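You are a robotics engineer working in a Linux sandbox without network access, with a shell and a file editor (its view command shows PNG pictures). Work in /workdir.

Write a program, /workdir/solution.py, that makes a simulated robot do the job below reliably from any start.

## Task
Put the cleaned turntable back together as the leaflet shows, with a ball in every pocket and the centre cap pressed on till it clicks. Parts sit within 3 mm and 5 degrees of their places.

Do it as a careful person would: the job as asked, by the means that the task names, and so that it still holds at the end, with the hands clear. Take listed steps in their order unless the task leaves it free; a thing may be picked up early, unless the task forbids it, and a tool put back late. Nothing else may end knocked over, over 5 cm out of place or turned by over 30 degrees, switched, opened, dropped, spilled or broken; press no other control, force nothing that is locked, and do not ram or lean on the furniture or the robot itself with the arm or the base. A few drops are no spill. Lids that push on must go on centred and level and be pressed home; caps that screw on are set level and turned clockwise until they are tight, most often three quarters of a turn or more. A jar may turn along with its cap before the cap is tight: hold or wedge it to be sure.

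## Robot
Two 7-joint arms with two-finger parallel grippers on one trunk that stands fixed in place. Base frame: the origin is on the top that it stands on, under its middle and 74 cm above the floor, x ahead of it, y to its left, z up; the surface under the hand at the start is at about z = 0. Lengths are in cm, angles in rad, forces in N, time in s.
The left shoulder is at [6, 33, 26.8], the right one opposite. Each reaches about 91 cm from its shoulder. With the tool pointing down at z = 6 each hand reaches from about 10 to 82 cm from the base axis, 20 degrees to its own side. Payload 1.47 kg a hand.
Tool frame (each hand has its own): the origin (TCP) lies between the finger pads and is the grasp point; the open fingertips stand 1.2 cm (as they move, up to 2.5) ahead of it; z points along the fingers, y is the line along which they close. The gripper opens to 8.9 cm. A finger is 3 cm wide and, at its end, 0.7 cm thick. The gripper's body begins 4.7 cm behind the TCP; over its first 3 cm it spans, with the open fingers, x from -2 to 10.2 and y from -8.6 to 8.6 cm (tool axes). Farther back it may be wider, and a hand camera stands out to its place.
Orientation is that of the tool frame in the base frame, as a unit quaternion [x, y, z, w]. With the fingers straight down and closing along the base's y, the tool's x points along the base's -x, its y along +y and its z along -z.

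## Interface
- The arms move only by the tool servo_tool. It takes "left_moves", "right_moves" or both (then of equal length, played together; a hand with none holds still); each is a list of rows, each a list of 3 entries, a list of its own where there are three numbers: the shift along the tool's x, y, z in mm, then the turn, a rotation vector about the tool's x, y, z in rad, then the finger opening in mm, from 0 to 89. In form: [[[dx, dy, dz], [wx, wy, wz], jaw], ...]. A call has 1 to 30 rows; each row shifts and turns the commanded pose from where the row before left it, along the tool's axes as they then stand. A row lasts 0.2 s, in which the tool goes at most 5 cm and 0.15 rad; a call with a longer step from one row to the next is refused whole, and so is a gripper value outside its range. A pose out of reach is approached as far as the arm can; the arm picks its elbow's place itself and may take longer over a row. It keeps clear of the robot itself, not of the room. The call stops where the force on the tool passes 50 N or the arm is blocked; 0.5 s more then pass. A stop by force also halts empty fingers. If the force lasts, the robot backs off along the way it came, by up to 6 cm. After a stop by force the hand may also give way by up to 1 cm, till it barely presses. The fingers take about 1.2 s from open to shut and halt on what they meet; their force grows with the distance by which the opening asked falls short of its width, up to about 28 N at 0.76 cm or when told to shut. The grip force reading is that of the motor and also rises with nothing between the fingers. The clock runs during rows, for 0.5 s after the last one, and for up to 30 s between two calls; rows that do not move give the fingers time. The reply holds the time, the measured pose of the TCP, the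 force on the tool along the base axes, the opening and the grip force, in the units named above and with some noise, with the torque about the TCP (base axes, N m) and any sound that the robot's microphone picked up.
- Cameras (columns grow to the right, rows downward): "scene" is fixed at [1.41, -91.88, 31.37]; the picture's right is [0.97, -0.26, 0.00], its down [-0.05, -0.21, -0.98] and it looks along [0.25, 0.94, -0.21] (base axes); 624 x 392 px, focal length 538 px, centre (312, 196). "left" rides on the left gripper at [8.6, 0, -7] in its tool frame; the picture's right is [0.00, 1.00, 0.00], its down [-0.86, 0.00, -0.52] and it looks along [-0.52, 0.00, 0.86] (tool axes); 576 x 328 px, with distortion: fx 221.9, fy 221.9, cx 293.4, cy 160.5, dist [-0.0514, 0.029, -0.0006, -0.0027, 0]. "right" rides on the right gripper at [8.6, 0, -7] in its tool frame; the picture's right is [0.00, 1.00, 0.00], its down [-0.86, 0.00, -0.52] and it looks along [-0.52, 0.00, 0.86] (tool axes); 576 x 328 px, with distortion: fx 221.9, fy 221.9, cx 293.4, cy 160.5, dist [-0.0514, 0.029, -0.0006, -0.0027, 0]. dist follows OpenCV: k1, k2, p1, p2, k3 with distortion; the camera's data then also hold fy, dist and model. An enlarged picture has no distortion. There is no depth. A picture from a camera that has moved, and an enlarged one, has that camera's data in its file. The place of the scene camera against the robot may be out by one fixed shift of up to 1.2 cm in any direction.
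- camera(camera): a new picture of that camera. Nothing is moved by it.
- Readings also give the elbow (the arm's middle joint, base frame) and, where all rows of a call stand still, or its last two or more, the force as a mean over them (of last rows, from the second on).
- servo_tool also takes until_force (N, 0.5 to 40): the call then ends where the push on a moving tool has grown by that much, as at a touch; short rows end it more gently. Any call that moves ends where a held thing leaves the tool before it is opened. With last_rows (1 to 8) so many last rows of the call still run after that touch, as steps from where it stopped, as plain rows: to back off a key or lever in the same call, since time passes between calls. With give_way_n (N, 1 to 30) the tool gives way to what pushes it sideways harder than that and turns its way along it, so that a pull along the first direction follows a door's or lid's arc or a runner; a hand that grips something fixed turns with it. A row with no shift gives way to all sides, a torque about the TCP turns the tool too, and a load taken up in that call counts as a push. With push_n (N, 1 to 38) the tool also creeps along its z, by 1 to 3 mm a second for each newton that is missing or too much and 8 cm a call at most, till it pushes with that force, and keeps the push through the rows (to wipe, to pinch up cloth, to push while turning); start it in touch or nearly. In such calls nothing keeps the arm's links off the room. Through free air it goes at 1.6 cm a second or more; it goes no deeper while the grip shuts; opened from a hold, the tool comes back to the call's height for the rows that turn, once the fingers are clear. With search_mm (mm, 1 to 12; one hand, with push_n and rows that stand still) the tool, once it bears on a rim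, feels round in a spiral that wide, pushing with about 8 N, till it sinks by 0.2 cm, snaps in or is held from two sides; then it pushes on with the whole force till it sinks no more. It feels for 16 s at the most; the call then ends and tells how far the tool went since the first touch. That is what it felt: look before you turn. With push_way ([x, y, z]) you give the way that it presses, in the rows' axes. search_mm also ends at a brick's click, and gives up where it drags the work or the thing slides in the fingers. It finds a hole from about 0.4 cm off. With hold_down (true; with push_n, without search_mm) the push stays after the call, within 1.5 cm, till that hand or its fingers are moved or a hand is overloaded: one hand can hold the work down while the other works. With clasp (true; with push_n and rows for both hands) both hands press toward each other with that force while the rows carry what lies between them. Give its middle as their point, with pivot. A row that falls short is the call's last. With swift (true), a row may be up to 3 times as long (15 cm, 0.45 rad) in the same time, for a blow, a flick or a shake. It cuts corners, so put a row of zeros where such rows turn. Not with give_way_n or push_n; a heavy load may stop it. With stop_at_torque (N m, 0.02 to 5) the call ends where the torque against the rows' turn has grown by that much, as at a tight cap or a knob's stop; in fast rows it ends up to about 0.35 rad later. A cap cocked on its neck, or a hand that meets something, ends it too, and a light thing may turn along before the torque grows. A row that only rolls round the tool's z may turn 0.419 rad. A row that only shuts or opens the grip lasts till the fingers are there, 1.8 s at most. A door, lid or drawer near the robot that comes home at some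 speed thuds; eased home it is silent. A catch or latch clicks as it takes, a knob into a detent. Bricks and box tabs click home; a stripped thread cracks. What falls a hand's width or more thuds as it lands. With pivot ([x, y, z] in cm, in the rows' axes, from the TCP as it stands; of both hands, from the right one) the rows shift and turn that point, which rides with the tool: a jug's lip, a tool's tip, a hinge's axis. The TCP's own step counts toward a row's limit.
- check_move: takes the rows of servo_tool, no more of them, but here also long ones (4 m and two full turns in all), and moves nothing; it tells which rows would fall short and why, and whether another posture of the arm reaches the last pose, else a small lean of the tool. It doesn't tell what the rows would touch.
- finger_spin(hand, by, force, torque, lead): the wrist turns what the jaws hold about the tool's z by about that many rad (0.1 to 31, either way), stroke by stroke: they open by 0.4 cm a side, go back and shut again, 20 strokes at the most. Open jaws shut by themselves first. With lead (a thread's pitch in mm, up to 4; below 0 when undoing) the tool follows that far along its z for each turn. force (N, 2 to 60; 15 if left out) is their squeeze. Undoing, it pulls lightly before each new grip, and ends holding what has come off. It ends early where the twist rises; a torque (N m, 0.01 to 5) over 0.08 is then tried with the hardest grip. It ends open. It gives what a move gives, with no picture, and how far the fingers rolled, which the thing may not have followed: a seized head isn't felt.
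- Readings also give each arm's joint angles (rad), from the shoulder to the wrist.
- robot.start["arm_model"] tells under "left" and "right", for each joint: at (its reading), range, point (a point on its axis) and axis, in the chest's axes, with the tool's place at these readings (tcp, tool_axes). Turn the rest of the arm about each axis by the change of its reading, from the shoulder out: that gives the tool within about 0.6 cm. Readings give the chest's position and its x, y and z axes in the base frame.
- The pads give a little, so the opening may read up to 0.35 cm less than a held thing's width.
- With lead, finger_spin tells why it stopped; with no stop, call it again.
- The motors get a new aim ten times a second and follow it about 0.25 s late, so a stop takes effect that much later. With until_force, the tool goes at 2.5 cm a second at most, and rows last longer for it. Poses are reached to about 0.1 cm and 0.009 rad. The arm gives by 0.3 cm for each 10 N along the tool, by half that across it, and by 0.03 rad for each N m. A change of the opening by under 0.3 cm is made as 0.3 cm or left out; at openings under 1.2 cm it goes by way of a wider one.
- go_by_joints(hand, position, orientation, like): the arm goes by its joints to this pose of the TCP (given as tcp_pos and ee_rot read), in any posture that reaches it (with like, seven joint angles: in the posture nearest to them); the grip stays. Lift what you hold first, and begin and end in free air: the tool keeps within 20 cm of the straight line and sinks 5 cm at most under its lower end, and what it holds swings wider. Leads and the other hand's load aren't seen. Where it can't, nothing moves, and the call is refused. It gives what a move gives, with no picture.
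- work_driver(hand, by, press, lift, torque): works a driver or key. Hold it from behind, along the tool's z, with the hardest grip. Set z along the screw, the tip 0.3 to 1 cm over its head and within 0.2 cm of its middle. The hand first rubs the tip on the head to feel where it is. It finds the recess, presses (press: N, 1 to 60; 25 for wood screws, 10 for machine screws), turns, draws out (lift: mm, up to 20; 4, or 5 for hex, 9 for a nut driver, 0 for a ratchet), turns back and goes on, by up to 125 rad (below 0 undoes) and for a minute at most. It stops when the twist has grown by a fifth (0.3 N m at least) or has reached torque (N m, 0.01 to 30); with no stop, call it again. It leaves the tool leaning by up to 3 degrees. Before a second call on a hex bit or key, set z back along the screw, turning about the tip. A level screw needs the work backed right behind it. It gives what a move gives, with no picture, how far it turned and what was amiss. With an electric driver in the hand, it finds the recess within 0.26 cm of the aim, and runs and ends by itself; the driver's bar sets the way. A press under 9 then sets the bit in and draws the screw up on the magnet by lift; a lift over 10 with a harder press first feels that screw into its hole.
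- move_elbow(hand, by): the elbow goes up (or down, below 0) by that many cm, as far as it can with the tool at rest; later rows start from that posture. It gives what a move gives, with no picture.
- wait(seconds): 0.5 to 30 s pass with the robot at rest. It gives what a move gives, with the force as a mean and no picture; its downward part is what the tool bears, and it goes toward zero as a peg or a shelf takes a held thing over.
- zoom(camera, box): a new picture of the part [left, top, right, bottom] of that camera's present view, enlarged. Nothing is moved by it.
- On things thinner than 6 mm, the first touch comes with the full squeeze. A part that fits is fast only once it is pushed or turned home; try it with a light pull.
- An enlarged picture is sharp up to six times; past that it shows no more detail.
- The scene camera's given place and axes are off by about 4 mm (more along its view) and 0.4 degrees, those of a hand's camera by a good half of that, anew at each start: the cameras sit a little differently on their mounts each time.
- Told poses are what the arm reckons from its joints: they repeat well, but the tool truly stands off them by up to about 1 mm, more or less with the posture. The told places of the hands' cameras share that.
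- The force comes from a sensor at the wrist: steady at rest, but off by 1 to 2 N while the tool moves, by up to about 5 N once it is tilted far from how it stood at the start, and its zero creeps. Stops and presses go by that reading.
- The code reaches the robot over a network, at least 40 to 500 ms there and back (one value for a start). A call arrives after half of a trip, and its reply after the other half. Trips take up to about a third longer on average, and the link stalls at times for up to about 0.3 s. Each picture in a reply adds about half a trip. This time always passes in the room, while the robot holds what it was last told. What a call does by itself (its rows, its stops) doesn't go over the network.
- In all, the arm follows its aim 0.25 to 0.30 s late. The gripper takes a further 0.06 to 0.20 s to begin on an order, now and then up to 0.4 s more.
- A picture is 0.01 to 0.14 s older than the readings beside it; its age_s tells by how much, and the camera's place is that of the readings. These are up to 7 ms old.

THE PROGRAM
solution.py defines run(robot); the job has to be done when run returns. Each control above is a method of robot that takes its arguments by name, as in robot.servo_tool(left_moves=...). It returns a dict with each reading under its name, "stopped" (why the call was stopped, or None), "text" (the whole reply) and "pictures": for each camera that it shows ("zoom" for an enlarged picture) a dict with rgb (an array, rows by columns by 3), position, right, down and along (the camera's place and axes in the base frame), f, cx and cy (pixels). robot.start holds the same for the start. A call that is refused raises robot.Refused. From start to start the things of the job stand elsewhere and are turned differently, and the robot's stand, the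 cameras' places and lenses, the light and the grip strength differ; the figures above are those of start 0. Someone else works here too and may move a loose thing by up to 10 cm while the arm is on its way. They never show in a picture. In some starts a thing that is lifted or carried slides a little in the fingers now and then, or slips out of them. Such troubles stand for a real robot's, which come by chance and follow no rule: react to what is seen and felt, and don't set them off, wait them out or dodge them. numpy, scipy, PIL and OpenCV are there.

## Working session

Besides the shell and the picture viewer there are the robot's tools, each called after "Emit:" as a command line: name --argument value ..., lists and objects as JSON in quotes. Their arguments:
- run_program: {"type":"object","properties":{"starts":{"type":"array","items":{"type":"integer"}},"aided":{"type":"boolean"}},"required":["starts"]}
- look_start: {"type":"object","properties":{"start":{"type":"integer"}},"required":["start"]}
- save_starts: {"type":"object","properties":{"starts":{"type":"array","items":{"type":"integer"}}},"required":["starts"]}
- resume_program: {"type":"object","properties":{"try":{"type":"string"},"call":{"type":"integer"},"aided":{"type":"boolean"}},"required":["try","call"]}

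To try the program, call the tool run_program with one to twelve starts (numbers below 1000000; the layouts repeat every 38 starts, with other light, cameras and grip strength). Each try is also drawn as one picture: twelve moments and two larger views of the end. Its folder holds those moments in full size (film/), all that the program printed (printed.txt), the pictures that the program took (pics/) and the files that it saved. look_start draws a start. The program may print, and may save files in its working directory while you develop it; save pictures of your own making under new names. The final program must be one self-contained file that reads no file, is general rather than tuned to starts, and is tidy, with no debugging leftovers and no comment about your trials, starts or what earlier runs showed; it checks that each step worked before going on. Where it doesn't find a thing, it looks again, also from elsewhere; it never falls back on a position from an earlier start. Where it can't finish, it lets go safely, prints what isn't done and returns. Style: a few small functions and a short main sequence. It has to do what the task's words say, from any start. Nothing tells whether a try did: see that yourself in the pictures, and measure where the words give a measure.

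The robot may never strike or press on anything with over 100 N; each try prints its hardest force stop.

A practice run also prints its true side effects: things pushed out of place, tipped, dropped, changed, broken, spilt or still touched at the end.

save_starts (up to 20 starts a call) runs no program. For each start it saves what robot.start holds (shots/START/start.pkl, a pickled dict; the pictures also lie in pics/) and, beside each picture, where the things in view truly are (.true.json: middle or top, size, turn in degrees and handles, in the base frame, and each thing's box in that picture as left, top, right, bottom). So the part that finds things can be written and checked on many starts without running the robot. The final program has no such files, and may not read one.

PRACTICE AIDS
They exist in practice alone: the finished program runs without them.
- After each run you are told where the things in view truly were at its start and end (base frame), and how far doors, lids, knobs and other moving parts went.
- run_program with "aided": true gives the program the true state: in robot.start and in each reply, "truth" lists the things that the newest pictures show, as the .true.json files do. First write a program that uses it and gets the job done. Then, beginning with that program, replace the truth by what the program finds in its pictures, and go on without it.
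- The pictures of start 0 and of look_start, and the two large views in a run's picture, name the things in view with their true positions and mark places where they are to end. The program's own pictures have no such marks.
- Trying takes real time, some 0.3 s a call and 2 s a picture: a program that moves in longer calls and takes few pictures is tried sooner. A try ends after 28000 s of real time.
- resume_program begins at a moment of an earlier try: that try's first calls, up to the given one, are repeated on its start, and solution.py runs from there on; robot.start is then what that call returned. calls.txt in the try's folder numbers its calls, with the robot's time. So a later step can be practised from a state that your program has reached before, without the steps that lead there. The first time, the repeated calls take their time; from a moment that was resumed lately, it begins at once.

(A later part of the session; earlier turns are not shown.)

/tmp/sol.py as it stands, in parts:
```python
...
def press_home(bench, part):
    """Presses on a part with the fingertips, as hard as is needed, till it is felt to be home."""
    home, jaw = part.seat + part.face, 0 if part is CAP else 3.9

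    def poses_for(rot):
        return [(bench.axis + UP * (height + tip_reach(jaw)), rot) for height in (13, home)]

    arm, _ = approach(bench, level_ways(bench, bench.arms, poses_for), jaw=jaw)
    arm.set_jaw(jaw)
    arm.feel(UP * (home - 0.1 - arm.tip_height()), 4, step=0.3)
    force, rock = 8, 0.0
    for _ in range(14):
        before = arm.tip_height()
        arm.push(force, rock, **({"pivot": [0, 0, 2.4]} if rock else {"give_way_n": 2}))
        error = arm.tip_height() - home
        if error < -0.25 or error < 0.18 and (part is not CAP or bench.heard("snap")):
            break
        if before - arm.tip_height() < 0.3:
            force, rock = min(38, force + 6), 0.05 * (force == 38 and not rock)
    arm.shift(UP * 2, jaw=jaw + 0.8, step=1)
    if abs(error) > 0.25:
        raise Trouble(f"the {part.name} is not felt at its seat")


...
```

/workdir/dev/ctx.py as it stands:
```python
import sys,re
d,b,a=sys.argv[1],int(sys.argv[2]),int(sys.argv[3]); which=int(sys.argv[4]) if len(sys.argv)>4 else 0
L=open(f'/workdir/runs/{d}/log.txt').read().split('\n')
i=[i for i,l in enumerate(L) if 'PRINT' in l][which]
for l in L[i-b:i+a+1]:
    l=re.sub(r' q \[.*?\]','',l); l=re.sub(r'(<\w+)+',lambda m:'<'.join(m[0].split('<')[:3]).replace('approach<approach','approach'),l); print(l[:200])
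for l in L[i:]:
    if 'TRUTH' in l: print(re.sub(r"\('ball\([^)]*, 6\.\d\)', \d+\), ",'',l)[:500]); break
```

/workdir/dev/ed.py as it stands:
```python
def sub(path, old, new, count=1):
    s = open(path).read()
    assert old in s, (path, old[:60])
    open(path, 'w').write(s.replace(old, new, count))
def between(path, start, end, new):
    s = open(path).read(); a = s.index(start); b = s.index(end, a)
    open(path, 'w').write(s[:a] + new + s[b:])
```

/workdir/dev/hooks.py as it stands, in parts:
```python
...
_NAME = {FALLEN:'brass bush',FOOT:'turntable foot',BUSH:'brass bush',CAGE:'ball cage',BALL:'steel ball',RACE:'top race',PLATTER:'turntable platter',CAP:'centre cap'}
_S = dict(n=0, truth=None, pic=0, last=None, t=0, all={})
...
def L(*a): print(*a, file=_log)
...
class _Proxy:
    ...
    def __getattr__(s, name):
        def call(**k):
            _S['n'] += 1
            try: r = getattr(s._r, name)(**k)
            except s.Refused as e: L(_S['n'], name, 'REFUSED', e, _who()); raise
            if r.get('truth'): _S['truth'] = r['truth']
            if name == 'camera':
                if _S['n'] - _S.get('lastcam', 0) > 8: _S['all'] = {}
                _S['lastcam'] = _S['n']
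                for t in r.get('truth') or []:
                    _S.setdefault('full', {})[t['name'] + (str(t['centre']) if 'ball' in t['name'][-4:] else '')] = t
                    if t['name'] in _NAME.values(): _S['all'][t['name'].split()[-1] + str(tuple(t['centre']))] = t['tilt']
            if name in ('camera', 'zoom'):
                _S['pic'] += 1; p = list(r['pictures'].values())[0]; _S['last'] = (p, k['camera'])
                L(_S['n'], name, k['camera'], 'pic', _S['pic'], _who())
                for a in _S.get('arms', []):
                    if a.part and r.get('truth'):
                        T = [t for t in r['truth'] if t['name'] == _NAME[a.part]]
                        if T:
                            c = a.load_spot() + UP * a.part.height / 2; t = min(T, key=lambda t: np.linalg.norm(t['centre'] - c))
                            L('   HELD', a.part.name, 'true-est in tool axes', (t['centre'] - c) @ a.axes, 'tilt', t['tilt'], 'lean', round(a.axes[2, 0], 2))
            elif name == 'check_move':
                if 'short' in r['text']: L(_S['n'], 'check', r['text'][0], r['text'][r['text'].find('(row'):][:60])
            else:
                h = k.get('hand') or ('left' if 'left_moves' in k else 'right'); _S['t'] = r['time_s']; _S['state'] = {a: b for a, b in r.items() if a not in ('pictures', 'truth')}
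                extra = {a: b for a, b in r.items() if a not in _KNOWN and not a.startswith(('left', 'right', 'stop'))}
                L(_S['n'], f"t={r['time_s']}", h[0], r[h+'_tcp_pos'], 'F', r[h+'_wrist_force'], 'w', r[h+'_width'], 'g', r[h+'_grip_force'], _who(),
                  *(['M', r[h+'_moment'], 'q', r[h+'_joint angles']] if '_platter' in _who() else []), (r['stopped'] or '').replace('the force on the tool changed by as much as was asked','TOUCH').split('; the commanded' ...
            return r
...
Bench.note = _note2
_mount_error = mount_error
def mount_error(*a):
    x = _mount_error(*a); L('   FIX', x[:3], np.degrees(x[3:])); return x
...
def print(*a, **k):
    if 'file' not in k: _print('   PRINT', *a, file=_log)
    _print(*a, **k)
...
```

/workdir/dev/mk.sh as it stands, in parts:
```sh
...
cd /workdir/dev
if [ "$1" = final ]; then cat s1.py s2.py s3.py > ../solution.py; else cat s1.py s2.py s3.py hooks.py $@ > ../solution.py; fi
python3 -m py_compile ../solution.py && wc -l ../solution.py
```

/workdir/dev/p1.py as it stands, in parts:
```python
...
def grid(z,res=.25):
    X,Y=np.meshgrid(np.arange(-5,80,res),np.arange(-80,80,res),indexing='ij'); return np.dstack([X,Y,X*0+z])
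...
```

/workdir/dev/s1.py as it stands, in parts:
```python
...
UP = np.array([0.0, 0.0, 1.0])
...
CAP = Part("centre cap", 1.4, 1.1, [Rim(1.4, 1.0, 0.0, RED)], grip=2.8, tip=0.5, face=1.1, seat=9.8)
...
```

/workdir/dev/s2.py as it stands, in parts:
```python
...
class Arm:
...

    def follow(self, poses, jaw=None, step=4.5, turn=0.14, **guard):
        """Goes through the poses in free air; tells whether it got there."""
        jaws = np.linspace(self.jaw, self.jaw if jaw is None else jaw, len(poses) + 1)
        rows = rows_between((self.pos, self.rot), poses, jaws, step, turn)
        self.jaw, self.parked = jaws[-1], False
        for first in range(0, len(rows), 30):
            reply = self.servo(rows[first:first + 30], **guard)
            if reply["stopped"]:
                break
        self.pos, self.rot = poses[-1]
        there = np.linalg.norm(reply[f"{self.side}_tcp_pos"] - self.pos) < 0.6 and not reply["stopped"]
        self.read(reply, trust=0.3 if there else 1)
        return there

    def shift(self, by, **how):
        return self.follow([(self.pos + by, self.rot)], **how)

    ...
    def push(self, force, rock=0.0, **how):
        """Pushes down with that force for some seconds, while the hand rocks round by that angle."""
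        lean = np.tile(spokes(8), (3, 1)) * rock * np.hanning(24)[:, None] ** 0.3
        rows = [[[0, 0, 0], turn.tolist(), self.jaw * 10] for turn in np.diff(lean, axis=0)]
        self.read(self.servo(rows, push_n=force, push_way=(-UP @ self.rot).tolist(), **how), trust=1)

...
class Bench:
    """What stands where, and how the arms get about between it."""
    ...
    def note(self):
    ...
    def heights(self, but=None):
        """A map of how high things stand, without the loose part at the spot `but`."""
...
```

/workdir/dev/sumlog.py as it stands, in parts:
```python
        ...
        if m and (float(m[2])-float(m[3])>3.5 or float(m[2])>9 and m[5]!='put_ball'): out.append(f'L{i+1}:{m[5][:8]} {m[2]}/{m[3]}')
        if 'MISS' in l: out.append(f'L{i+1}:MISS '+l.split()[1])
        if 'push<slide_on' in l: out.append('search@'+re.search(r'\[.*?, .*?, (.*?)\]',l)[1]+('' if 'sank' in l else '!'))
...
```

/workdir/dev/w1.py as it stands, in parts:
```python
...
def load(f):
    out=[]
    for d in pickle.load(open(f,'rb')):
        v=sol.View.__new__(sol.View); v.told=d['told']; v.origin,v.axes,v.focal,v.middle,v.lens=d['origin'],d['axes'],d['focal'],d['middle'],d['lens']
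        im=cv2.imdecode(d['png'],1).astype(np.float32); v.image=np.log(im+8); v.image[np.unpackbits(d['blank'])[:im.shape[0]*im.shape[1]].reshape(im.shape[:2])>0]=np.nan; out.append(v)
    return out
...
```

```bash
cd /workdir/dev && python3 - <<'EOF'
from ed import *
sub('s2.py','''        self.pos, self.rot = poses[-1]
        there = np.linalg.norm(reply[f"{self.side}_tcp_pos"] - self.pos) < 0.6 and not reply["stopped"]
''','''        self.pos, self.rot = poses[-1]
        if not reply["stopped"] and self.short_of_aim(reply):
            reply = self.robot.wait(seconds=1)
        there = not (reply["stopped"] or self.short_of_aim(reply))
''')
sub('s2.py','''    def follow(self, poses''','''    def short_of_aim(self, reply):
        return np.linalg.norm(reply[f"{self.side}_tcp_pos"] - self.pos) > 0.6

    def follow(self, poses''')
sub('hooks.py',"""            if name == 'camera':
""","""            for t in r.get('truth') or []:
                if t['name'] in ('leaflet', 'ball holder') or t['name'] not in _NAME.values():
                    now = np.array([*t['centre'], t['yaw']]); was = _S.setdefault('seen', {}).setdefault(t['name'], now)
                    if 0.25 < abs(now - was).max() and abs(now - was)[:2].max() < 40: L('   MOVED', t['name'], was, now)
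                    _S['seen'][t['name']] = now
            if name == 'camera':
""")
sub('hooks.py',"""_mount_error = mount_error
""","""_leaflet_heights = leaflet_heights
def leaflet_heights(views, grid, near):
    h = _leaflet_heights(views, grid, near); L('   LEAFLET', grid[h > 0].mean(0)[:2] if h.any() else 'NOT FOUND'); return h
_mount_error = mount_error
""")
sub('sumlog.py',"        if 'MISS' in l:","        if 'MOVED' in l or 'NOT FOUND' in l: out.append(f'L{i+1}:'+re.sub(' +',' ',l.strip()))\n        if 'MISS' in l:")
EOF
tail -14 ../runs/040_start142/log.txt | cut -c1-260; echo; python3 ctx.py 040_start114 14 1 1
```

```text
   WAY right cost 0.0 best 0.0 polar [-0.84  0.    0.  ] inspect
414 zoom right pic 57 check_seat<mount
   SEE centre cap [23.36 16.76  9.8 ] off [-0.21 -0.14] dr=0.057 q=0.62 s=0.52 TRUE d=[0.14 0.04] z=9.8 tilt=16 z0 9.8
417 t=792.3 r [23.49, 16.89, 15.4] F [-0.4, 0.0, 1.1] w 0.0 g 22.5 go<approach<approach<press_home<check_seat<mount  
   WAY right cost 0.0 best 0.0 polar [-0.78  0.    0.  ] press_home
418 t=793.2 r [23.52, 16.86, 15.4] F [0.5, 0.0, 0.5] w 0.0 g 22.6 set_jaw<press_home<check_seat<mount  
419 t=795.6 r [23.58, 16.92, 13.97] F [0.6, 0.2, 1.6] w 0.0 g 22.7 feel<press_home<check_seat<mount stopped in row 8 (right hand): TOUCH 
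420 t=801.0 r [23.54, 16.91, 13.47] F [-0.6, -1.9, 9.1] w 0.0 g 21.7 push<press_home<check_seat<mount  {'heard': 'snap'}
421 t=802.4 r [23.5, 16.86, 15.08] F [-0.1, -0.1, 0.3] w 0.88 g 0.0 shift<press_home<check_seat<mount  
   PRINT The turntable is together, and its cap has clicked.
423 t=804.8 r [23.66, 16.86, 33.78] F [0.7, 0.0, 0.5] w 0.88 g 0.1 rise<park<let_go  
425 t=811.9 r [16.32, -73.25, 33.98] F [0.1, 0.0, 0.5] w 0.88 g 0.1 park<let_go  
426 t=813.2 r [8.71, -74.85, 34.06] F [0.3, 0.0, 0.5] w 0.88 g 0.1 park<let_go  
END 813.2 calls 426 pics 57

   SEE centre cap [ 18.84 -19.95   0.  ] off [0.09 0.05] dr=0.028 q=0.88 s=0.81 TRUE d=[0.16 0.05] z=0.0 tilt=0 z0 0.0
378 t=771.0 r [17.91, -19.26, 7.97] F [0.4, 0.8, -0.2] w 4.09 g 0.0 take<pick<put_on  
379 t=774.6 r [17.95, -19.21, 2.97] F [0.7, 0.5, -0.5] w 4.09 g 0.1 feel<take<pick  
380 t=776.3 r [17.94, -19.2, 2.97] F [0.7, 0.7, -0.1] w 2.73 g 28.2 set_jaw<take<pick  
381 t=777.6 r [18.0, -19.32, 4.49] F [0.8, 0.7, -0.3] w 2.73 g 28.1 go<take<pick  
384 t=782.8 r [30.43, -10.57, 15.73] F [0.5, 0.8, -0.2] w 2.73 g 28.3 go<approach  
   WAY right cost 0.1 best 0.1 polar [-1.33 -0.8  -0.01] put_on
385 zoom right pic 65 find_axis<put_on<mount
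   HELD centre cap true-est in tool axes [ 0.03 -0.05  0.04] tilt 0 lean 0.72
   SEE platter [ 33.49 -13.1    7.9 ] off [-0.04 -0.07] dr=-0.074 q=0.99 s=0.67 TRUE d=[0.11 0.1 ] z=7.9 tilt=0 z0 7.9
386 t=785.0 r [32.58, -12.46, 14.9] F [0.6, 0.7, -0.2] w 2.73 g 27.6 slide_on<put_on<mount  
387 t=788.0 r [32.56, -12.36, 13.83] F [0.8, 0.9, -0.1] w 2.73 g 28.4 feel<slide_on<put_on stopped in row 10 (right hand): TOUCH 
388 t=805.5 r [32.75, -12.05, 13.68] F [-3.4, -0.4, 9.0] w 2.73 g 27.9 push<slide_on<put_on  {'the right tool went since the first touch': [0.11, 0.25, 0.0]}
389 t=807.0 r [32.81, -12.14, 15.32] F [0.5, 0.8, -0.4] w 2.73 g 27.7 shift<slide_on<put_on  
   PRINT Once more, as the centre cap does not go on.
392 t=812.6 r [20.86, 7.06, 4.69] F [0.4, 0.9, -0.1] w 2.73 g 28.0 go<approach  
   TRUTH [('bush(33.6, -13.0, 7.9)', 0), ('cage(33.7, -12.9, 6.7)', 0), ('cap(22.1, 6.9, 0.6)', 0), ('foot(33.6, -13.0, 5.3)', 0), ('platter(33.7, -12.9, 9.4)', 0), ('race(33.7, -13.0, 8.5)', 0)]
```

```bash
cd /workdir/dev && python3 - <<'EOF'
from ed import *
sub('s3.py','''    arm.shift(UP * 2, jaw=jaw + 0.8, step=1)
    if abs(error)''','''    if part is CAP:
        arm.push(20, give_way_n=2)
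    arm.shift(UP * 2, jaw=jaw + 0.8, step=1)
    if abs(error)''')
EOF
cat s1.py s2.py s3.py > /tmp/sol.py; cat > w10.py <<'EOF'
import sys,pickle,numpy as np,cv2,time,warnings,types; warnings.simplefilter('ignore')
sys.path.insert(0,'/tmp'); import sol
from w1 import load
ims=[]
for n,f in ((32,'040_start108/survey1'),(2,'040_start116/survey1'),(6,'029_start44/survey1'),(28,'040_start142/survey1')):
    b=sol.Bench(types.SimpleNamespace(start=pickle.load(open(f'/workdir/shots/{n}/start.pkl','rb'))))
    V=load(f'/workdir/runs/{f}.pkl')
    for v in V: v.correct=lambda fix:None
    b.views=[(b.arms[0],v) for v in V]; t=time.time(); b.note(); print(round(time.time()-t,1),b.axis,len(b.loose))
    ims.append(cv2.applyColorMap((np.maximum(b.heights(), -2) * 7 + 16).astype(np.uint8), cv2.COLORMAP_JET)[::-1, ::-1])
cv2.imwrite('/workdir/a.png',cv2.resize(np.vstack([np.hstack(ims[:2]),np.hstack(ims[2:])]),None,fx=1.6,fy=1.6))
EOF
python3 w10.py && ./mk.sh
```

```text
5.6 [28.5 12.   0. ] 13
5.4 [28.5 12.   0. ] 13
5.3 [ 33.75 -23.     0.  ] 13
5.3 [23.25 17.25  0.  ] 13
1291 ../solution.py
```

View /workdir/a.png

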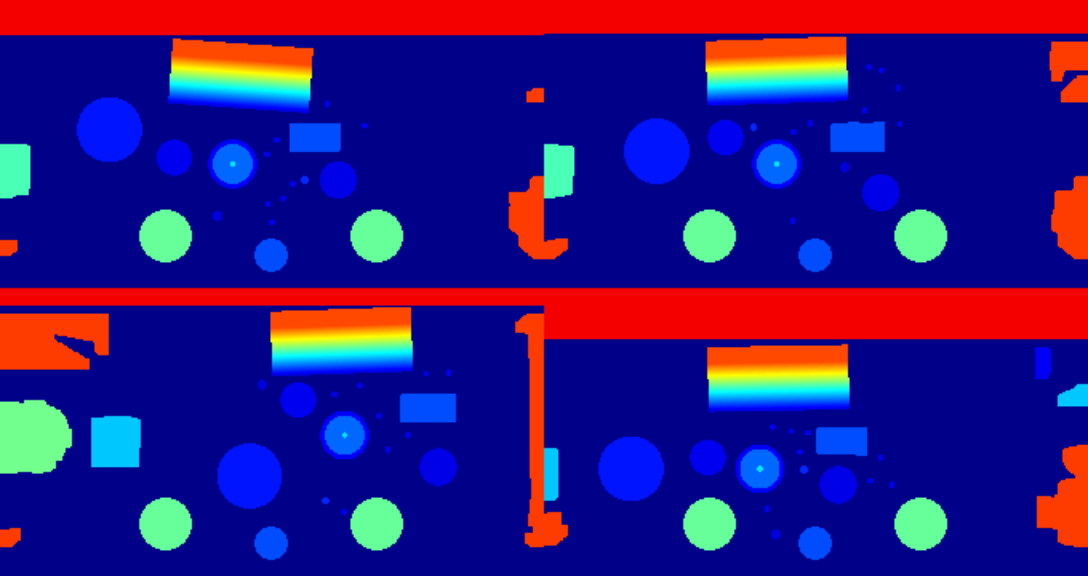

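Emit:
run_program --starts '[146,154,149,125,135,138,180,143,144,119,129,133]' --aided true

```text
start 146: the program ran to its end; ended at 788 s after 423 calls; force stops 0; side effects: none; picture: runs/041_start146/film.png
truly, at the start (base frame, cm): brass bush middle [23.4, -10.7, 1.9], turned 14.0 degrees; ball cage middle [23.6, -21.2, 0.7], turned -178.0 degrees; steel ball middle [16.0, 0.9, 0.8], turned 89.0 degrees; steel ball middle [18.0, -3.7, 0.8], turned -39.0 degrees; steel ball middle [47.8, -17.1, 0.8], turned 88.0 degrees; steel ball middle [31.1, 1.4, 0.8], turned -41.0 degrees; steel ball middle [10.2, -0.3, 0.8], turned 117.0 degrees; steel ball middle [36.4, -1.7, 0.8], turned 82.0 degrees; steel ball middle [22.5, -6.9, 0.8], turned 174.0 degrees; steel ball middle [41.1, -29.1, 0.8], turned 50.0 degrees; top race middle [30.6, 30.3, 0.9], turned -132.0 degrees; turntable platter middle [39.3, 50.6, 1.5], turned -93.0 degrees; centre cap middle [12.2, 16.6, 0.6], turned 29.0 degrees; turntable foot middle [28.6, 12.0, 5.3], turned -90.0 degrees; leaflet middle [56.2, 9.4, 13.3], turned -94.0 degrees; ball holder middle [37.1, -13.5, 0.7], turned -90.0 degrees
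truly, at the end (base frame, cm): steel ball middle [29.9, 16.0, 6.8], turned 55.0 degrees; steel ball middle [24.9, 9.9, 6.8], turned -107.0 degrees; steel ball middle [32.3, 14.0, 6.8], turned 162.0 degrees; steel ball middle [30.6, 8.3, 6.8], turned 111.0 degrees; top race middle [28.6, 12.1, 8.5], turned -177.0 degrees; turntable platter middle [28.6, 12.0, 9.4], turned -180.0 degrees; centre cap middle [28.6, 12.0, 10.4], turned 8.0 degrees; sugar rose middle [21.4, 78.3, 2.7], turned -90.0 degrees; cake candle middle [26.6, 78.3, 5.0], turned -90.0 degrees; sugar rose middle [21.4, 83.5, 2.7], turned -90.0 degrees; cake candle middle [26.6, 83.5, 5.0], turned -90.0 degrees; heart topper middle [31.8, 78.3, 5.4], turned -90.0 degrees; cake candle middle [31.8, 83.5, 5.0], turned -90.0 degrees; sugar rose middle [26.6, 88.7, 2.7], turned -90.0 degrees; decoration block middle [26.6, 83.5, 1.5], turned -90.0 degrees; chocolate brownie middle [25.6, -65.0, 1.1], turned -96.0 degrees
The turntable is together, and its cap has clicked.

start 154: the program ran to its end; ended at 851 s after 412 calls; force stops 0; side effects: none; picture: runs/041_start154/film.png
truly, at the start (base frame, cm): brass bush middle [40.1, 19.2, 1.9], turned -141.0 degrees; ball cage middle [19.6, -20.7, 0.7], turned 179.0 degrees; steel ball middle [52.8, -26.1, 0.8], turned -116.0 degrees; steel ball middle [41.5, 1.1, 0.8], turned -93.0 degrees; steel ball middle [59.3, -16.5, 0.8], turned 28.0 degrees; steel ball middle [41.5, -26.8, 0.8], turned 66.0 degrees; steel ball middle [38.8, 6.6, 0.8], turned 22.0 degrees; steel ball middle [45.8, -15.8, 0.8], turned 6.0 degrees; steel ball middle [58.3, -20.4, 0.8], turned 160.0 degrees; top race middle [37.0, 27.8, 0.9],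 turned -95.0 degrees; turntable platter middle [32.6, 49.4, 1.5], turned 16.0 degrees; centre cap middle [27.6, -9.4, 0.6], turned 85.0 degrees; leaflet middle [57.4, 12.2, 13.3], turned -88.0 degrees; ball holder middle [37.1, -13.5, 0.7], turned -90.0 degrees; turntable foot middle [28.6, 12.0, 5.3], turned -90.0 degrees
truly, at the end (base frame, cm): brass bush middle [28.6, 12.0, 7.9], turned -162.0 degrees; ball cage middle [28.6, 12.0, 6.7], turned -148.0 degrees; steel ball middle [32.6, 11.1, 6.8], turned 24.0 degrees; steel ball middle [25.0, 9.9, 6.8], turned 148.0 degrees; steel ball middle [26.3, 15.6, 6.8], turned -81.0 degrees; steel ball middle [30.8, 8.5, 6.8], turned 3.0 degrees; steel ball middle [27.7, 8.0, 6.8], turned 87.0 degrees; top race middle [28.6, 12.1, 8.5], turned -129.0 degrees; turntable platter middle [28.5, 12.0, 9.4], turned -43.0 degrees; centre cap middle [28.6, 12.0, 10.4], turned 98.0 degrees; sugar rose middle [21.4, 78.3, 2.7], turned -90.0 degrees; cake candle middle [26.6, 78.3, 5.0], turned -90.0 degrees; sugar rose middle [21.4, 83.5, 2.7], turned -90.0 degrees; cake candle middle [26.6, 83.5, 5.0], turned -90.0 degrees; heart topper middle [31.8, 78.3, 5.4], turned -90.0 degrees; cake candle middle [31.8, 83.5, 5.0], turned -90.0 degrees
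The turntable is together, and its cap has clicked.

start 149: the program ran to its end; ended at 891 s after 400 calls; force stops 0; side effects: none; picture: runs/041_start149/film.png
truly, at the start (base frame, cm): brass bush middle [43.9, 6.2, 1.9], turned 116.0 degrees; ball cage middle [28.1, -25.8, 0.7], turned 164.0 degrees; steel ball middle [57.6, -23.7, 0.8], turned 11.0 degrees; steel ball middle [34.3, -9.2, 0.8], turned 159.0 degrees; steel ball middle [42.1, -10.1, 0.8], turned -72.0 degrees; steel ball middle [48.2, 1.9, 0.8], turned 126.0 degrees; steel ball middle [54.1, -25.6, 0.8], turned -10.0 degrees; steel ball middle [47.6, -4.2, 0.8], turned -98.0 degrees; steel ball middle [37.0, -41.0, 0.8], turned -130.0 degrees; top race middle [43.3, 19.6, 0.9], turned -90.0 degrees; turntable platter middle [27.5, 41.2, 1.5], turned -133.0 degrees; centre cap middle [20.1, 17.8, 0.6], turned -32.0 degrees; ball holder middle [42.1, -23.5, 0.7], turned -90.0 degrees; turntable foot middle [33.6, 2.0, 5.3], turned -90.0 degrees; leaflet middle [62.4, 1.0, 13.3], turned -93.0 degrees
truly, at the end (base frame, cm): brass bush middle [33.6, 2.0, 7.9], turned 100.0 degrees; steel ball middle [35.7, 5.7, 6.8], turned 179.0 degrees; top race middle [33.6, 2.0, 8.5], turned -124.0 degrees; turntable platter middle [33.6, 2.0, 9.4], turned -105.0 degrees; centre cap middle [33.6, 2.0, 10.4], turned -54.0 degrees; sugar rose middle [26.4, 73.5, 2.7], turned -90.0 degrees; sugar rose middle [26.4, 68.3, 2.7], turned -90.0 degrees; cake candle middle [31.6, 73.5, 5.0], turned -90.0 degrees; cake candle middle [31.6, 68.3, 5.0], turned -90.0 degrees; sugar rose middle [31.6, 78.7, 2.7], turned -90.0 degrees; heart topper middle [36.8, 68.3, 5.4], turned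 -90.0 degrees; chocolate brownie middle [30.6, -75.0, 1.1], turned -96.0 degrees; decoration block middle [31.6, 73.5, 1.5], turned -90.0 degrees; cake candle middle [36.8, 73.5, 5.0], turned -90.0 degrees; cake candle middle [36.8, 78.7, 5.0], turned -90.0 degrees
The turntable is together, and its cap has clicked.

start 125: the program ran to its end; ended at 738 s after 422 calls; force stops 0; side effects: none; picture: runs/041_start125/film.png
truly, at the start (base frame, cm): brass bush middle [46.5, -21.1, 1.9], turned 29.0 degrees; ball cage middle [16.2, -6.3, 0.7], turned -91.0 degrees; steel ball middle [15.8, -20.3, 0.8], turned 79.0 degrees; steel ball middle [24.8, 0.7, 0.8], turned -153.0 degrees; steel ball middle [41.3, 0.0, 0.8], turned 97.0 degrees; steel ball middle [8.5, 11.0, 0.8], turned 98.0 degrees; steel ball middle [20.0, -24.8, 0.8], turned -43.0 degrees; steel ball middle [29.3, -5.0, 0.8], turned -161.0 degrees; steel ball middle [33.4, 1.1, 0.8], turned -175.0 degrees; steel ball middle [47.1, -16.4, 0.8], turned -169.0 degrees; top race middle [34.5, 28.9, 0.9], turned -25.0 degrees; turntable platter middle [19.6, 48.2, 1.5], turned -91.0 degrees; centre cap middle [41.4, 11.7, 0.6], turned 138.0 degrees; leaflet middle [57.5, 9.3, 13.3], turned -90.0 degrees; ball holder middle [37.1, -13.5, 0.7], turned -90.0 degrees; turntable foot middle [28.6, 12.0, 5.3], turned -90.0 degrees
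truly, at the end (base frame, cm): ball cage middle [28.7, 12.1, 6.7], turned -99.0 degrees; steel ball middle [31.9, 14.5, 6.8], turned -162.0 degrees; steel ball middle [31.0, 8.7, 6.8], turned 143.0 degrees; steel ball middle [29.2, 16.2, 6.8], turned 93.0 degrees; steel ball middle [32.7, 11.4, 6.8], turned -133.0 degrees; top race middle [28.6, 12.1, 8.5], turned -60.0 degrees; turntable platter middle [28.6, 12.0, 9.4], turned -62.0 degrees; centre cap middle [28.6, 12.0, 10.4], turned 140.0 degrees; sugar rose middle [21.4, 78.3, 2.7], turned -90.0 degrees; cake candle middle [26.6, 78.3, 5.0], turned -90.0 degrees; sugar rose middle [21.4, 83.5, 2.7], turned -90.0 degrees; cake candle middle [26.6, 83.5, 5.0], turned -90.0 degrees; heart topper middle [31.8, 78.3, 5.4], turned -90.0 degrees; cake candle middle [31.8, 83.5, 5.0], turned -90.0 degrees; sugar rose middle [26.6, 88.7, 2.7], turned -90.0 degrees; decoration block middle [26.6, 83.5, 1.5], turned -90.0 degrees
The turntable is together, and its cap has clicked.

start 135: the program ran to its end; ended at 887 s after 436 calls; force stops 0; side effects: none; picture: runs/041_start135/film.png
truly, at the start (base frame, cm): brass bush middle [12.2, 0.8, 1.9], turned 32.0 degrees; ball cage middle [16.5, -17.5, 0.7], turned 75.0 degrees; steel ball middle [31.4, -34.8, 0.8], turned 79.0 degrees; steel ball middle [40.3, 3.1, 0.8], turned 164.0 degrees; steel ball middle [45.5, 3.4, 0.8], turned -114.0 degrees; steel ball middle [41.5, 19.7, 0.8], turned -179.0 degrees; steel ball middle [17.3, 3.3, 0.8], turned -63.0 degrees; steel ball middle [22.4, -34.0, 0.8], turned -11.0 degrees; steel ball middle [45.6, -23.0, 0.8], turned 127.0 degrees; top race middle [30.9, 24.2, 0.9], turned -98.0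 degrees; turntable platter middle [25.0, 44.4, 1.5], turned 83.0 degrees; centre cap middle [30.6, -6.1, 0.6], turned 171.0 degrees; turntable foot middle [28.6, 7.0, 5.3], turned -90.0 degrees; leaflet middle [58.5, 7.0, 13.3], turned -90.0 degrees; ball holder middle [37.1, -18.5, 0.7], turned -90.0 degrees
truly, at the end (base frame, cm): brass bush middle [28.6, 7.0, 7.9], turned 62.0 degrees; ball cage middle [28.7, 7.0, 6.8], turned 120.0 degrees; steel ball middle [32.7, 5.9, 6.8], turned 174.0 degrees; steel ball middle [32.3, 9.1, 6.8], turned -95.0 degrees; steel ball middle [26.6, 10.6, 6.8], turned -35.0 degrees; steel ball middle [29.8, 11.1, 6.8], turned 129.0 degrees; steel ball middle [24.9, 4.9, 6.8], turned -55.0 degrees; top race middle [28.7, 7.0, 8.5], turned -129.0 degrees; turntable platter middle [28.6, 6.9, 9.4], turned 110.0 degrees; centre cap middle [28.6, 7.0, 10.4], turned -175.0 degrees; sugar rose middle [21.4, 73.3, 2.7], turned -90.0 degrees; sugar rose middle [21.4, 78.5, 2.7], turned -90.0 degrees; cake candle middle [26.6, 73.3, 5.0], turned -90.0 degrees; cake candle middle [26.6, 78.5, 5.0], turned -90.0 degrees; heart topper middle [31.8, 73.3, 5.4], turned -90.0 degrees; sugar rose middle [26.6, 83.7, 2.7], turned -90.0 degrees
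The turntable is together, and its cap has clicked.

start 138: the program ran to its end; ended at 823 s after 420 calls; force stops 0; side effects: none; picture: runs/041_start138/film.png
truly, at the start (base frame, cm): brass bush middle [23.6, -5.1, 1.9], turned 1.0 degrees; ball cage middle [4.8, -13.8, 0.7], turned 162.0 degrees; steel ball middle [33.8, 2.3, 0.8], turned -24.0 degrees; steel ball middle [38.7, 4.1, 0.8], turned -67.0 degrees; steel ball middle [40.5, -12.3, 0.8], turned 64.0 degrees; steel ball middle [32.5, -36.6, 0.8], turned -132.0 degrees; steel ball middle [33.2, -5.9, 0.8], turned 122.0 degrees; steel ball middle [50.3, -18.2, 0.8], turned 135.0 degrees; steel ball middle [14.8, -3.5, 0.8], turned -100.0 degrees; top race middle [34.0, 23.7, 0.9], turned -112.0 degrees; turntable platter middle [36.4, 45.1, 1.5], turned -71.0 degrees; centre cap middle [39.7, 12.8, 0.6], turned -138.0 degrees; leaflet middle [53.5, 7.0, 13.3], turned -90.0 degrees; turntable foot middle [23.6, 7.0, 5.3], turned -90.0 degrees; ball holder middle [32.1, -18.5, 0.7], turned -90.0 degrees
truly, at the end (base frame, cm): steel ball middle [27.4, 5.3, 6.8], turned -32.0 degrees; steel ball middle [27.6, 8.4, 6.8], turned -52.0 degrees; top race middle [23.7, 7.1, 8.5], turned -149.0 degrees; turntable platter middle [23.6, 7.1, 9.4], turned -72.0 degrees; centre cap middle [23.6, 7.0, 10.4], turned -154.0 degrees; cake candle middle [21.6, 73.3, 5.0], turned -90.0 degrees; sugar rose middle [16.4, 73.3, 2.7], turned -90.0 degrees; cake candle middle [21.6, 78.5, 5.0], turned -90.0 degrees; sugar rose middle [16.4, 78.5, 2.7], turned -90.0 degrees; heart topper middle [26.8, 73.3, 5.4], turned -90.0 degrees; cake candle middle [26.8, 78.5, 5.0], turned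 -90.0 degrees; sugar rose middle [21.6, 83.7, 2.7], turned -90.0 degrees; cake candle middle [26.8, 83.7, 5.0], turned -90.0 degrees; decoration block middle [21.6, 78.5, 1.5], turned -90.0 degrees; chocolate brownie middle [20.6, -70.0, 1.1], turned -96.0 degrees
The turntable is together, and its cap has clicked.

start 180: the program ran to its end; ended at 944 s after 498 calls; force stops 0; side effects: none; picture: runs/041_start180/film.png
truly, at the start (base frame, cm): brass bush middle [23.3, 3.4, 1.9], turned -41.0 degrees; ball cage middle [18.5, -7.3, 0.7], turned -77.0 degrees; steel ball middle [10.8, 14.5, 0.8], turned 60.0 degrees; steel ball middle [36.6, 13.4, 0.8], turned -83.0 degrees; steel ball middle [18.6, -24.1, 0.8], turned -39.0 degrees; steel ball middle [34.9, 7.5, 0.8], turned 137.0 degrees; steel ball middle [19.6, -17.2, 0.8], turned 148.0 degrees; steel ball middle [28.4, 4.4, 0.8], turned 149.0 degrees; steel ball middle [34.7, 2.3, 0.8], turned 119.0 degrees; steel ball middle [26.9, -20.6, 0.8], turned -106.0 degrees; top race middle [27.2, 33.5, 0.9], turned -98.0 degrees; turntable platter middle [23.4, 57.5, 1.5], turned -84.0 degrees; centre cap middle [2.8, 12.1, 0.6], turned -33.0 degrees; leaflet middle [51.6, 11.7, 13.3], turned -89.0 degrees; ball holder middle [32.1, -8.5, 0.7], turned -90.0 degrees; turntable foot middle [23.6, 17.0, 5.3], turned -90.0 degrees
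truly, at the end (base frame, cm): brass bush middle [23.6, 17.0, 7.9], turned -51.0 degrees; steel ball middle [20.2, 19.4, 6.8], turned -11.0 degrees; steel ball middle [27.2, 14.8, 6.8], turned -60.0 degrees; steel ball middle [27.9, 17.9, 6.8], turned 46.0 degrees; top race middle [23.7, 17.0, 8.5], turned -140.0 degrees; turntable platter middle [23.6, 16.9, 9.4], turned -170.0 degrees; centre cap middle [23.6, 17.0, 10.4], turned 23.0 degrees; cake candle middle [21.6, 83.3, 5.0], turned -90.0 degrees; sugar rose middle [16.4, 83.3, 2.7], turned -90.0 degrees; heart topper middle [26.8, 83.3, 5.4], turned -90.0 degrees; cake candle middle [21.6, 88.5, 5.0], turned -90.0 degrees; sugar rose middle [16.4, 88.5, 2.7], turned -90.0 degrees; cake candle middle [26.8, 88.5, 5.0], turned -90.0 degrees; decoration block middle [21.6, 88.5, 1.5], turned -90.0 degrees; sugar rose middle [21.6, 93.7, 2.7], turned -90.0 degrees; chocolate brownie middle [20.6, -60.0, 1.1], turned -96.0 degrees
Once more, as the bush has slipped.
The turntable is together, and its cap has clicked.

start 143: the program ran to its end; ended at 766 s after 416 calls; force stops 0; side effects: none; picture: runs/041_start143/film.png
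truly, at the start (base frame, cm): brass bush middle [50.3, -7.4, 1.9], turned -108.0 degrees; ball cage middle [18.4, -12.7, 0.7], turned 111.0 degrees; steel ball middle [20.4, 3.9, 0.8], turned -18.0 degrees; steel ball middle [32.8, 0.9, 0.8], turned 178.0 degrees; steel ball middle [53.3, -13.0, 0.8], turned -162.0 degrees; steel ball middle [49.9, -12.7, 0.8], turned 170.0 degrees; steel ball middle [21.4, 10.4, 0.8], turned -137.0 degrees; steel ball middle [39.1, -23.9, 0.8], turned -7.0 degrees; steel ball middle [41.9, 6.1, 0.8], turned -80.0 degrees; steel ball middle [46.2, 13.5, 0.8], turned 140.0 degrees; top race middle [31.2, 32.4, 0.9], turned -7.0 degrees; turntable platter middle [40.6, 54.9, 1.5], turned 125.0 degrees; centre cap middle [46.9, 7.3, 0.6], turned -78.0 degrees; leaflet middle [60.8, 17.0, 13.3], turned -90.0 degrees; turntable foot middle [33.6, 17.0, 5.3], turned -90.0 degrees; ball holder middle [42.1, -8.5, 0.7], turned -90.0 degrees
truly, at the end (base frame, cm): steel ball middle [34.9, 21.0, 6.8], turned -16.0 degrees; steel ball middle [29.7, 15.1, 6.8], turned -125.0 degrees; steel ball middle [31.7, 20.8, 6.8], turned 164.0 degrees; steel ball middle [37.6, 15.6, 6.8], turned -85.0 degrees; steel ball middle [35.3, 13.3, 6.8], turned -139.0 degrees; top race middle [33.6, 17.1, 8.5], turned -35.0 degrees; turntable platter middle [33.6, 17.0, 9.4], turned 38.0 degrees; centre cap middle [33.6, 17.0, 10.4], turned -86.0 degrees; sugar rose middle [26.4, 83.3, 2.7], turned -90.0 degrees; cake candle middle [31.6, 83.3, 5.0], turned -90.0 degrees; sugar rose middle [26.4, 88.5, 2.7], turned -90.0 degrees; cake candle middle [31.6, 88.5, 5.0], turned -90.0 degrees; heart topper middle [36.8, 83.3, 5.4], turned -90.0 degrees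; decoration block middle [31.6, 88.5, 1.5], turned -90.0 degrees; cake candle middle [36.8, 88.5, 5.0], turned -90.0 degrees; sugar rose middle [31.6, 93.7, 2.7], turned -90.0 degrees
The turntable is together, and its cap has clicked.

start 144: the program ran to its end; ended at 723 s after 416 calls; force stops 0; side effects: none; picture: runs/041_start144/film.png
truly, at the start (base frame, cm): brass bush middle [19.6, -23.7, 1.9], turned -99.0 degrees; ball cage middle [8.9, -13.8, 0.7], turned -99.0 degrees; steel ball middle [51.3, -19.9, 0.8], turned -159.0 degrees; steel ball middle [25.4, -21.0, 0.8], turned -19.0 degrees; steel ball middle [39.4, -9.8, 0.8], turned 10.0 degrees; steel ball middle [24.0, -17.0, 0.8], turned -28.0 degrees; steel ball middle [26.6, -6.6, 0.8], turned -5.0 degrees; steel ball middle [10.2, 0.1, 0.8], turned 91.0 degrees; steel ball middle [16.0, -3.7, 0.8], turned 167.0 degrees; steel ball middle [26.1, -31.5, 0.8], turned 113.0 degrees; top race middle [26.6, 25.1, 0.9], turned 138.0 degrees; turntable platter middle [28.9, 48.4, 1.5], turned -40.0 degrees; centre cap middle [37.6, -1.7, 0.6], turned -161.0 degrees; turntable foot middle [23.6, 7.0, 5.3], turned -90.0 degrees; leaflet middle [53.5, 7.0, 13.3], turned -90.0 degrees; ball holder middle [32.1, -18.5, 0.7], turned -90.0 degrees
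truly, at the end (base frame, cm): steel ball middle [22.1, 10.8, 6.8], turned -135.0 degrees; top race middle [23.6, 7.1, 8.5], turned 104.0 degrees; turntable platter middle [23.6, 7.0, 9.4], turned -40.0 degrees; centre cap middle [23.6, 7.0, 10.4], turned -110.0 degrees; cake candle middle [21.6, 73.3, 5.0], turned -90.0 degrees; sugar rose middle [16.4, 73.3, 2.7], turned -90.0 degrees; cake candle middle [21.6, 78.5, 5.0], turned -90.0 degrees; sugar rose middle [16.4, 78.5, 2.7], turned -90.0 degrees; heart topper middle [26.8, 73.3, 5.4], turned -90.0 degrees; cake candle middle [26.8, 78.5, 5.0], turned -90.0 degrees; sugar rose middle [21.6, 83.7, 2.7], turned -90.0 degrees; cake candle middle [26.8, 83.7, 5.0], turned -90.0 degrees; decoration block middle [21.6, 78.5, 1.5], turned -90.0 degrees; chocolate brownie middle [20.6, -70.0, 1.1], turned -96.0 degrees
The turntable is together, and its cap has clicked.

start 119: the program ran to its end; ended at 787 s after 397 calls; force stops 1, the hardest at 58 N; side effects: none; picture: runs/041_start119/film.png
truly, at the start (base frame, cm): brass bush middle [16.2, 6.0, 1.9], turned -97.0 degrees; ball cage middle [25.1, -26.5, 0.7], turned 175.0 degrees; steel ball middle [18.8, 10.6, 0.8], turned 72.0 degrees; steel ball middle [24.6, -13.2, 0.8], turned -159.0 degrees; steel ball middle [50.2, -29.7, 0.8], turned 63.0 degrees; steel ball middle [30.7, -14.1, 0.8], turned 87.0 degrees; steel ball middle [47.0, -7.3, 0.8], turned 62.0 degrees; steel ball middle [41.7, -31.1, 0.8], turned 110.0 degrees; steel ball middle [28.5, -4.8, 0.8], turned 144.0 degrees; steel ball middle [35.0, -6.2, 0.8], turned -68.0 degrees; top race middle [34.0, 22.2, 0.9], turned -92.0 degrees; turntable platter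 middle [30.0, 42.3, 1.5], turned 175.0 degrees; centre cap middle [24.4, -8.5, 0.6], turned 90.0 degrees; ball holder middle [42.1, -18.5, 0.7], turned -90.0 degrees; turntable foot middle [33.6, 7.0, 5.3], turned -90.0 degrees; leaflet middle [62.5, 10.1, 13.3], turned -91.0 degrees
truly, at the end (base frame, cm): brass bush middle [33.6, 7.0, 7.9], turned -70.0 degrees; steel ball middle [35.3, 10.9, 6.8], turned 19.0 degrees; top race middle [33.6, 7.1, 8.5], turned -116.0 degrees; turntable platter middle [33.6, 7.0, 9.4], turned -157.0 degrees; centre cap middle [33.6, 7.0, 10.4], turned 116.0 degrees; sugar rose middle [26.4, 73.3, 2.7], turned -90.0 degrees; sugar rose middle [26.4, 78.5, 2.7], turned -90.0 degrees; cake candle middle [31.6, 73.3, 5.0], turned -90.0 degrees; cake candle middle [31.6, 78.5, 5.0], turned -90.0 degrees; heart topper middle [36.8, 73.3, 5.4], turned -90.0 degrees; chocolate brownie middle [30.6, -70.0, 1.1], turned -96.0 degrees; decoration block middle [31.6, 78.5, 1.5], turned -90.0 degrees; cake candle middle [36.8, 78.5, 5.0], turned -90.0 degrees; cake candle middle [36.8, 83.7, 5.0], turned -90.0 degrees
The turntable is together, and its cap has clicked.

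start 129: the program ran to its end; ended at 891 s after 440 calls; force stops 0; side effects: none; picture: runs/041_start129/film.png
truly, at the start (base frame, cm): brass bush middle [20.8, 7.8, 1.9], turned 38.0 degrees; ball cage middle [18.2, -20.1, 0.7], turned -141.0 degrees; steel ball middle [14.3, -8.1, 0.8], turned 122.0 degrees; steel ball middle [54.9, -20.1, 0.8], turned 55.0 degrees; steel ball middle [38.3, -3.3, 0.8], turned -72.0 degrees; steel ball middle [45.3, -6.6, 0.8], turned -31.0 degrees; steel ball middle [26.6, -5.6, 0.8], turned 167.0 degrees; steel ball middle [47.0, 6.2, 0.8], turned -5.0 degrees; steel ball middle [18.2, -3.8, 0.8], turned -114.0 degrees; steel ball middle [42.1, -34.5, 0.8], turned 48.0 degrees; top race middle [42.7, 23.4, 0.9], turned -79.0 degrees; turntable platter middle [40.9, 45.1, 1.5], turned -111.0 degrees; centre cap middle [17.5, 14.6, 0.6], turned -163.0 degrees; leaflet middle [62.5, 7.6, 13.3], turned -88.0 degrees; turntable foot middle [33.6, 7.0, 5.3], turned -90.0 degrees; ball holder middle [42.1, -18.5, 0.7], turned -90.0 degrees
truly, at the end (base frame, cm): brass bush middle [33.6, 7.0, 7.9], turned 55.0 degrees; ball cage middle [33.7, 7.0, 6.7], turned -137.0 degrees; top race middle [33.6, 7.0, 8.5], turned -109.0 degrees; turntable platter middle [33.6, 7.0, 9.4], turned -168.0 degrees; centre cap middle [33.6, 7.0, 10.4], turned 112.0 degrees; sugar rose middle [26.4, 73.3, 2.7], turned -90.0 degrees; sugar rose middle [26.4, 78.5, 2.7], turned -90.0 degrees; cake candle middle [31.6, 73.3, 5.0], turned -90.0 degrees; cake candle middle [31.6, 78.5, 5.0], turned -90.0 degrees; heart topper middle [36.8, 73.3, 5.4], turned -90.0 degrees; sugar rose middle [31.6, 83.7, 2.7], turned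 -90.0 degrees; decoration block middle [31.6, 78.5, 1.5], turned -90.0 degrees; chocolate brownie middle [30.6, -70.0, 1.1], turned -96.0 degrees; cake candle middle [36.8, 78.5, 5.0], turned -90.0 degrees; cake candle middle [36.8, 83.7, 5.0], turned -90.0 degrees
Once more, as the fingers did not close on the centre cap.
The turntable is together, and its cap has clicked.

start 133: the program ran to its end; ended at 836 s after 455 calls; force stops 0; side effects: none; picture: runs/041_start133/film.png
truly, at the start (base frame, cm): brass bush middle [26.7, 21.4, 1.9], turned -145.0 degrees; ball cage middle [24.2, -28.0, 0.7], turned 118.0 degrees; steel ball middle [43.9, -3.1, 0.8], turned -68.0 degrees; steel ball middle [47.8, 10.3, 0.8], turned -134.0 degrees; steel ball middle [53.7, -26.1, 0.8], turned -16.0 degrees; steel ball middle [21.2, 2.8, 0.8], turned -177.0 degrees; steel ball middle [49.4, -4.2, 0.8], turned 96.0 degrees; steel ball middle [45.1, 5.8, 0.8], turned 15.0 degrees; steel ball middle [50.1, -25.6, 0.8], turned -40.0 degrees; top race middle [36.0, 23.9, 0.9], turned -102.0 degrees; turntable platter middle [42.2, 45.4, 1.5], turned -84.0 degrees; centre cap middle [21.2, 19.9, 0.6], turned -71.0 degrees; turntable foot middle [33.6, 7.0, 5.3], turned -90.0 degrees; ball holder middle [42.1, -18.5, 0.7], turned -90.0 degrees; leaflet middle [63.0, 8.8, 13.3], turned -89.0 degrees
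truly, at the end (base frame, cm): brass bush middle [33.6, 7.0, 7.9], turned -160.0 degrees; ball cage middle [33.7, 7.0, 6.7], turned 154.0 degrees; steel ball middle [35.0, 2.9, 6.8], turned -81.0 degrees; steel ball middle [35.7, 10.8, 6.8], turned -169.0 degrees; steel ball middle [29.8, 5.6, 6.8], turned -124.0 degrees; steel ball middle [37.6, 8.4, 6.8], turned 17.0 degrees; steel ball middle [31.8, 3.4, 6.8], turned 24.0 degrees; top race middle [33.7, 7.0, 8.5], turned -129.0 degrees; turntable platter middle [33.6, 7.0, 9.4], turned -141.0 degrees; centre cap middle [33.6, 7.0, 10.4], turned -72.0 degrees; sugar rose middle [26.4, 73.3, 2.7], turned -90.0 degrees; sugar rose middle [26.4, 78.5, 2.7], turned -90.0 degrees; cake candle middle [31.6, 73.3, 5.0], turned -90.0 degrees; cake candle middle [31.6, 78.5, 5.0], turned -90.0 degrees; heart topper middle [36.8, 73.3, 5.4], turned -90.0 degrees; sugar rose middle [31.6, 83.7, 2.7], turned -90.0 degrees
Once more, as the cage has slipped.
The turntable is together, and its cap has clicked.
```

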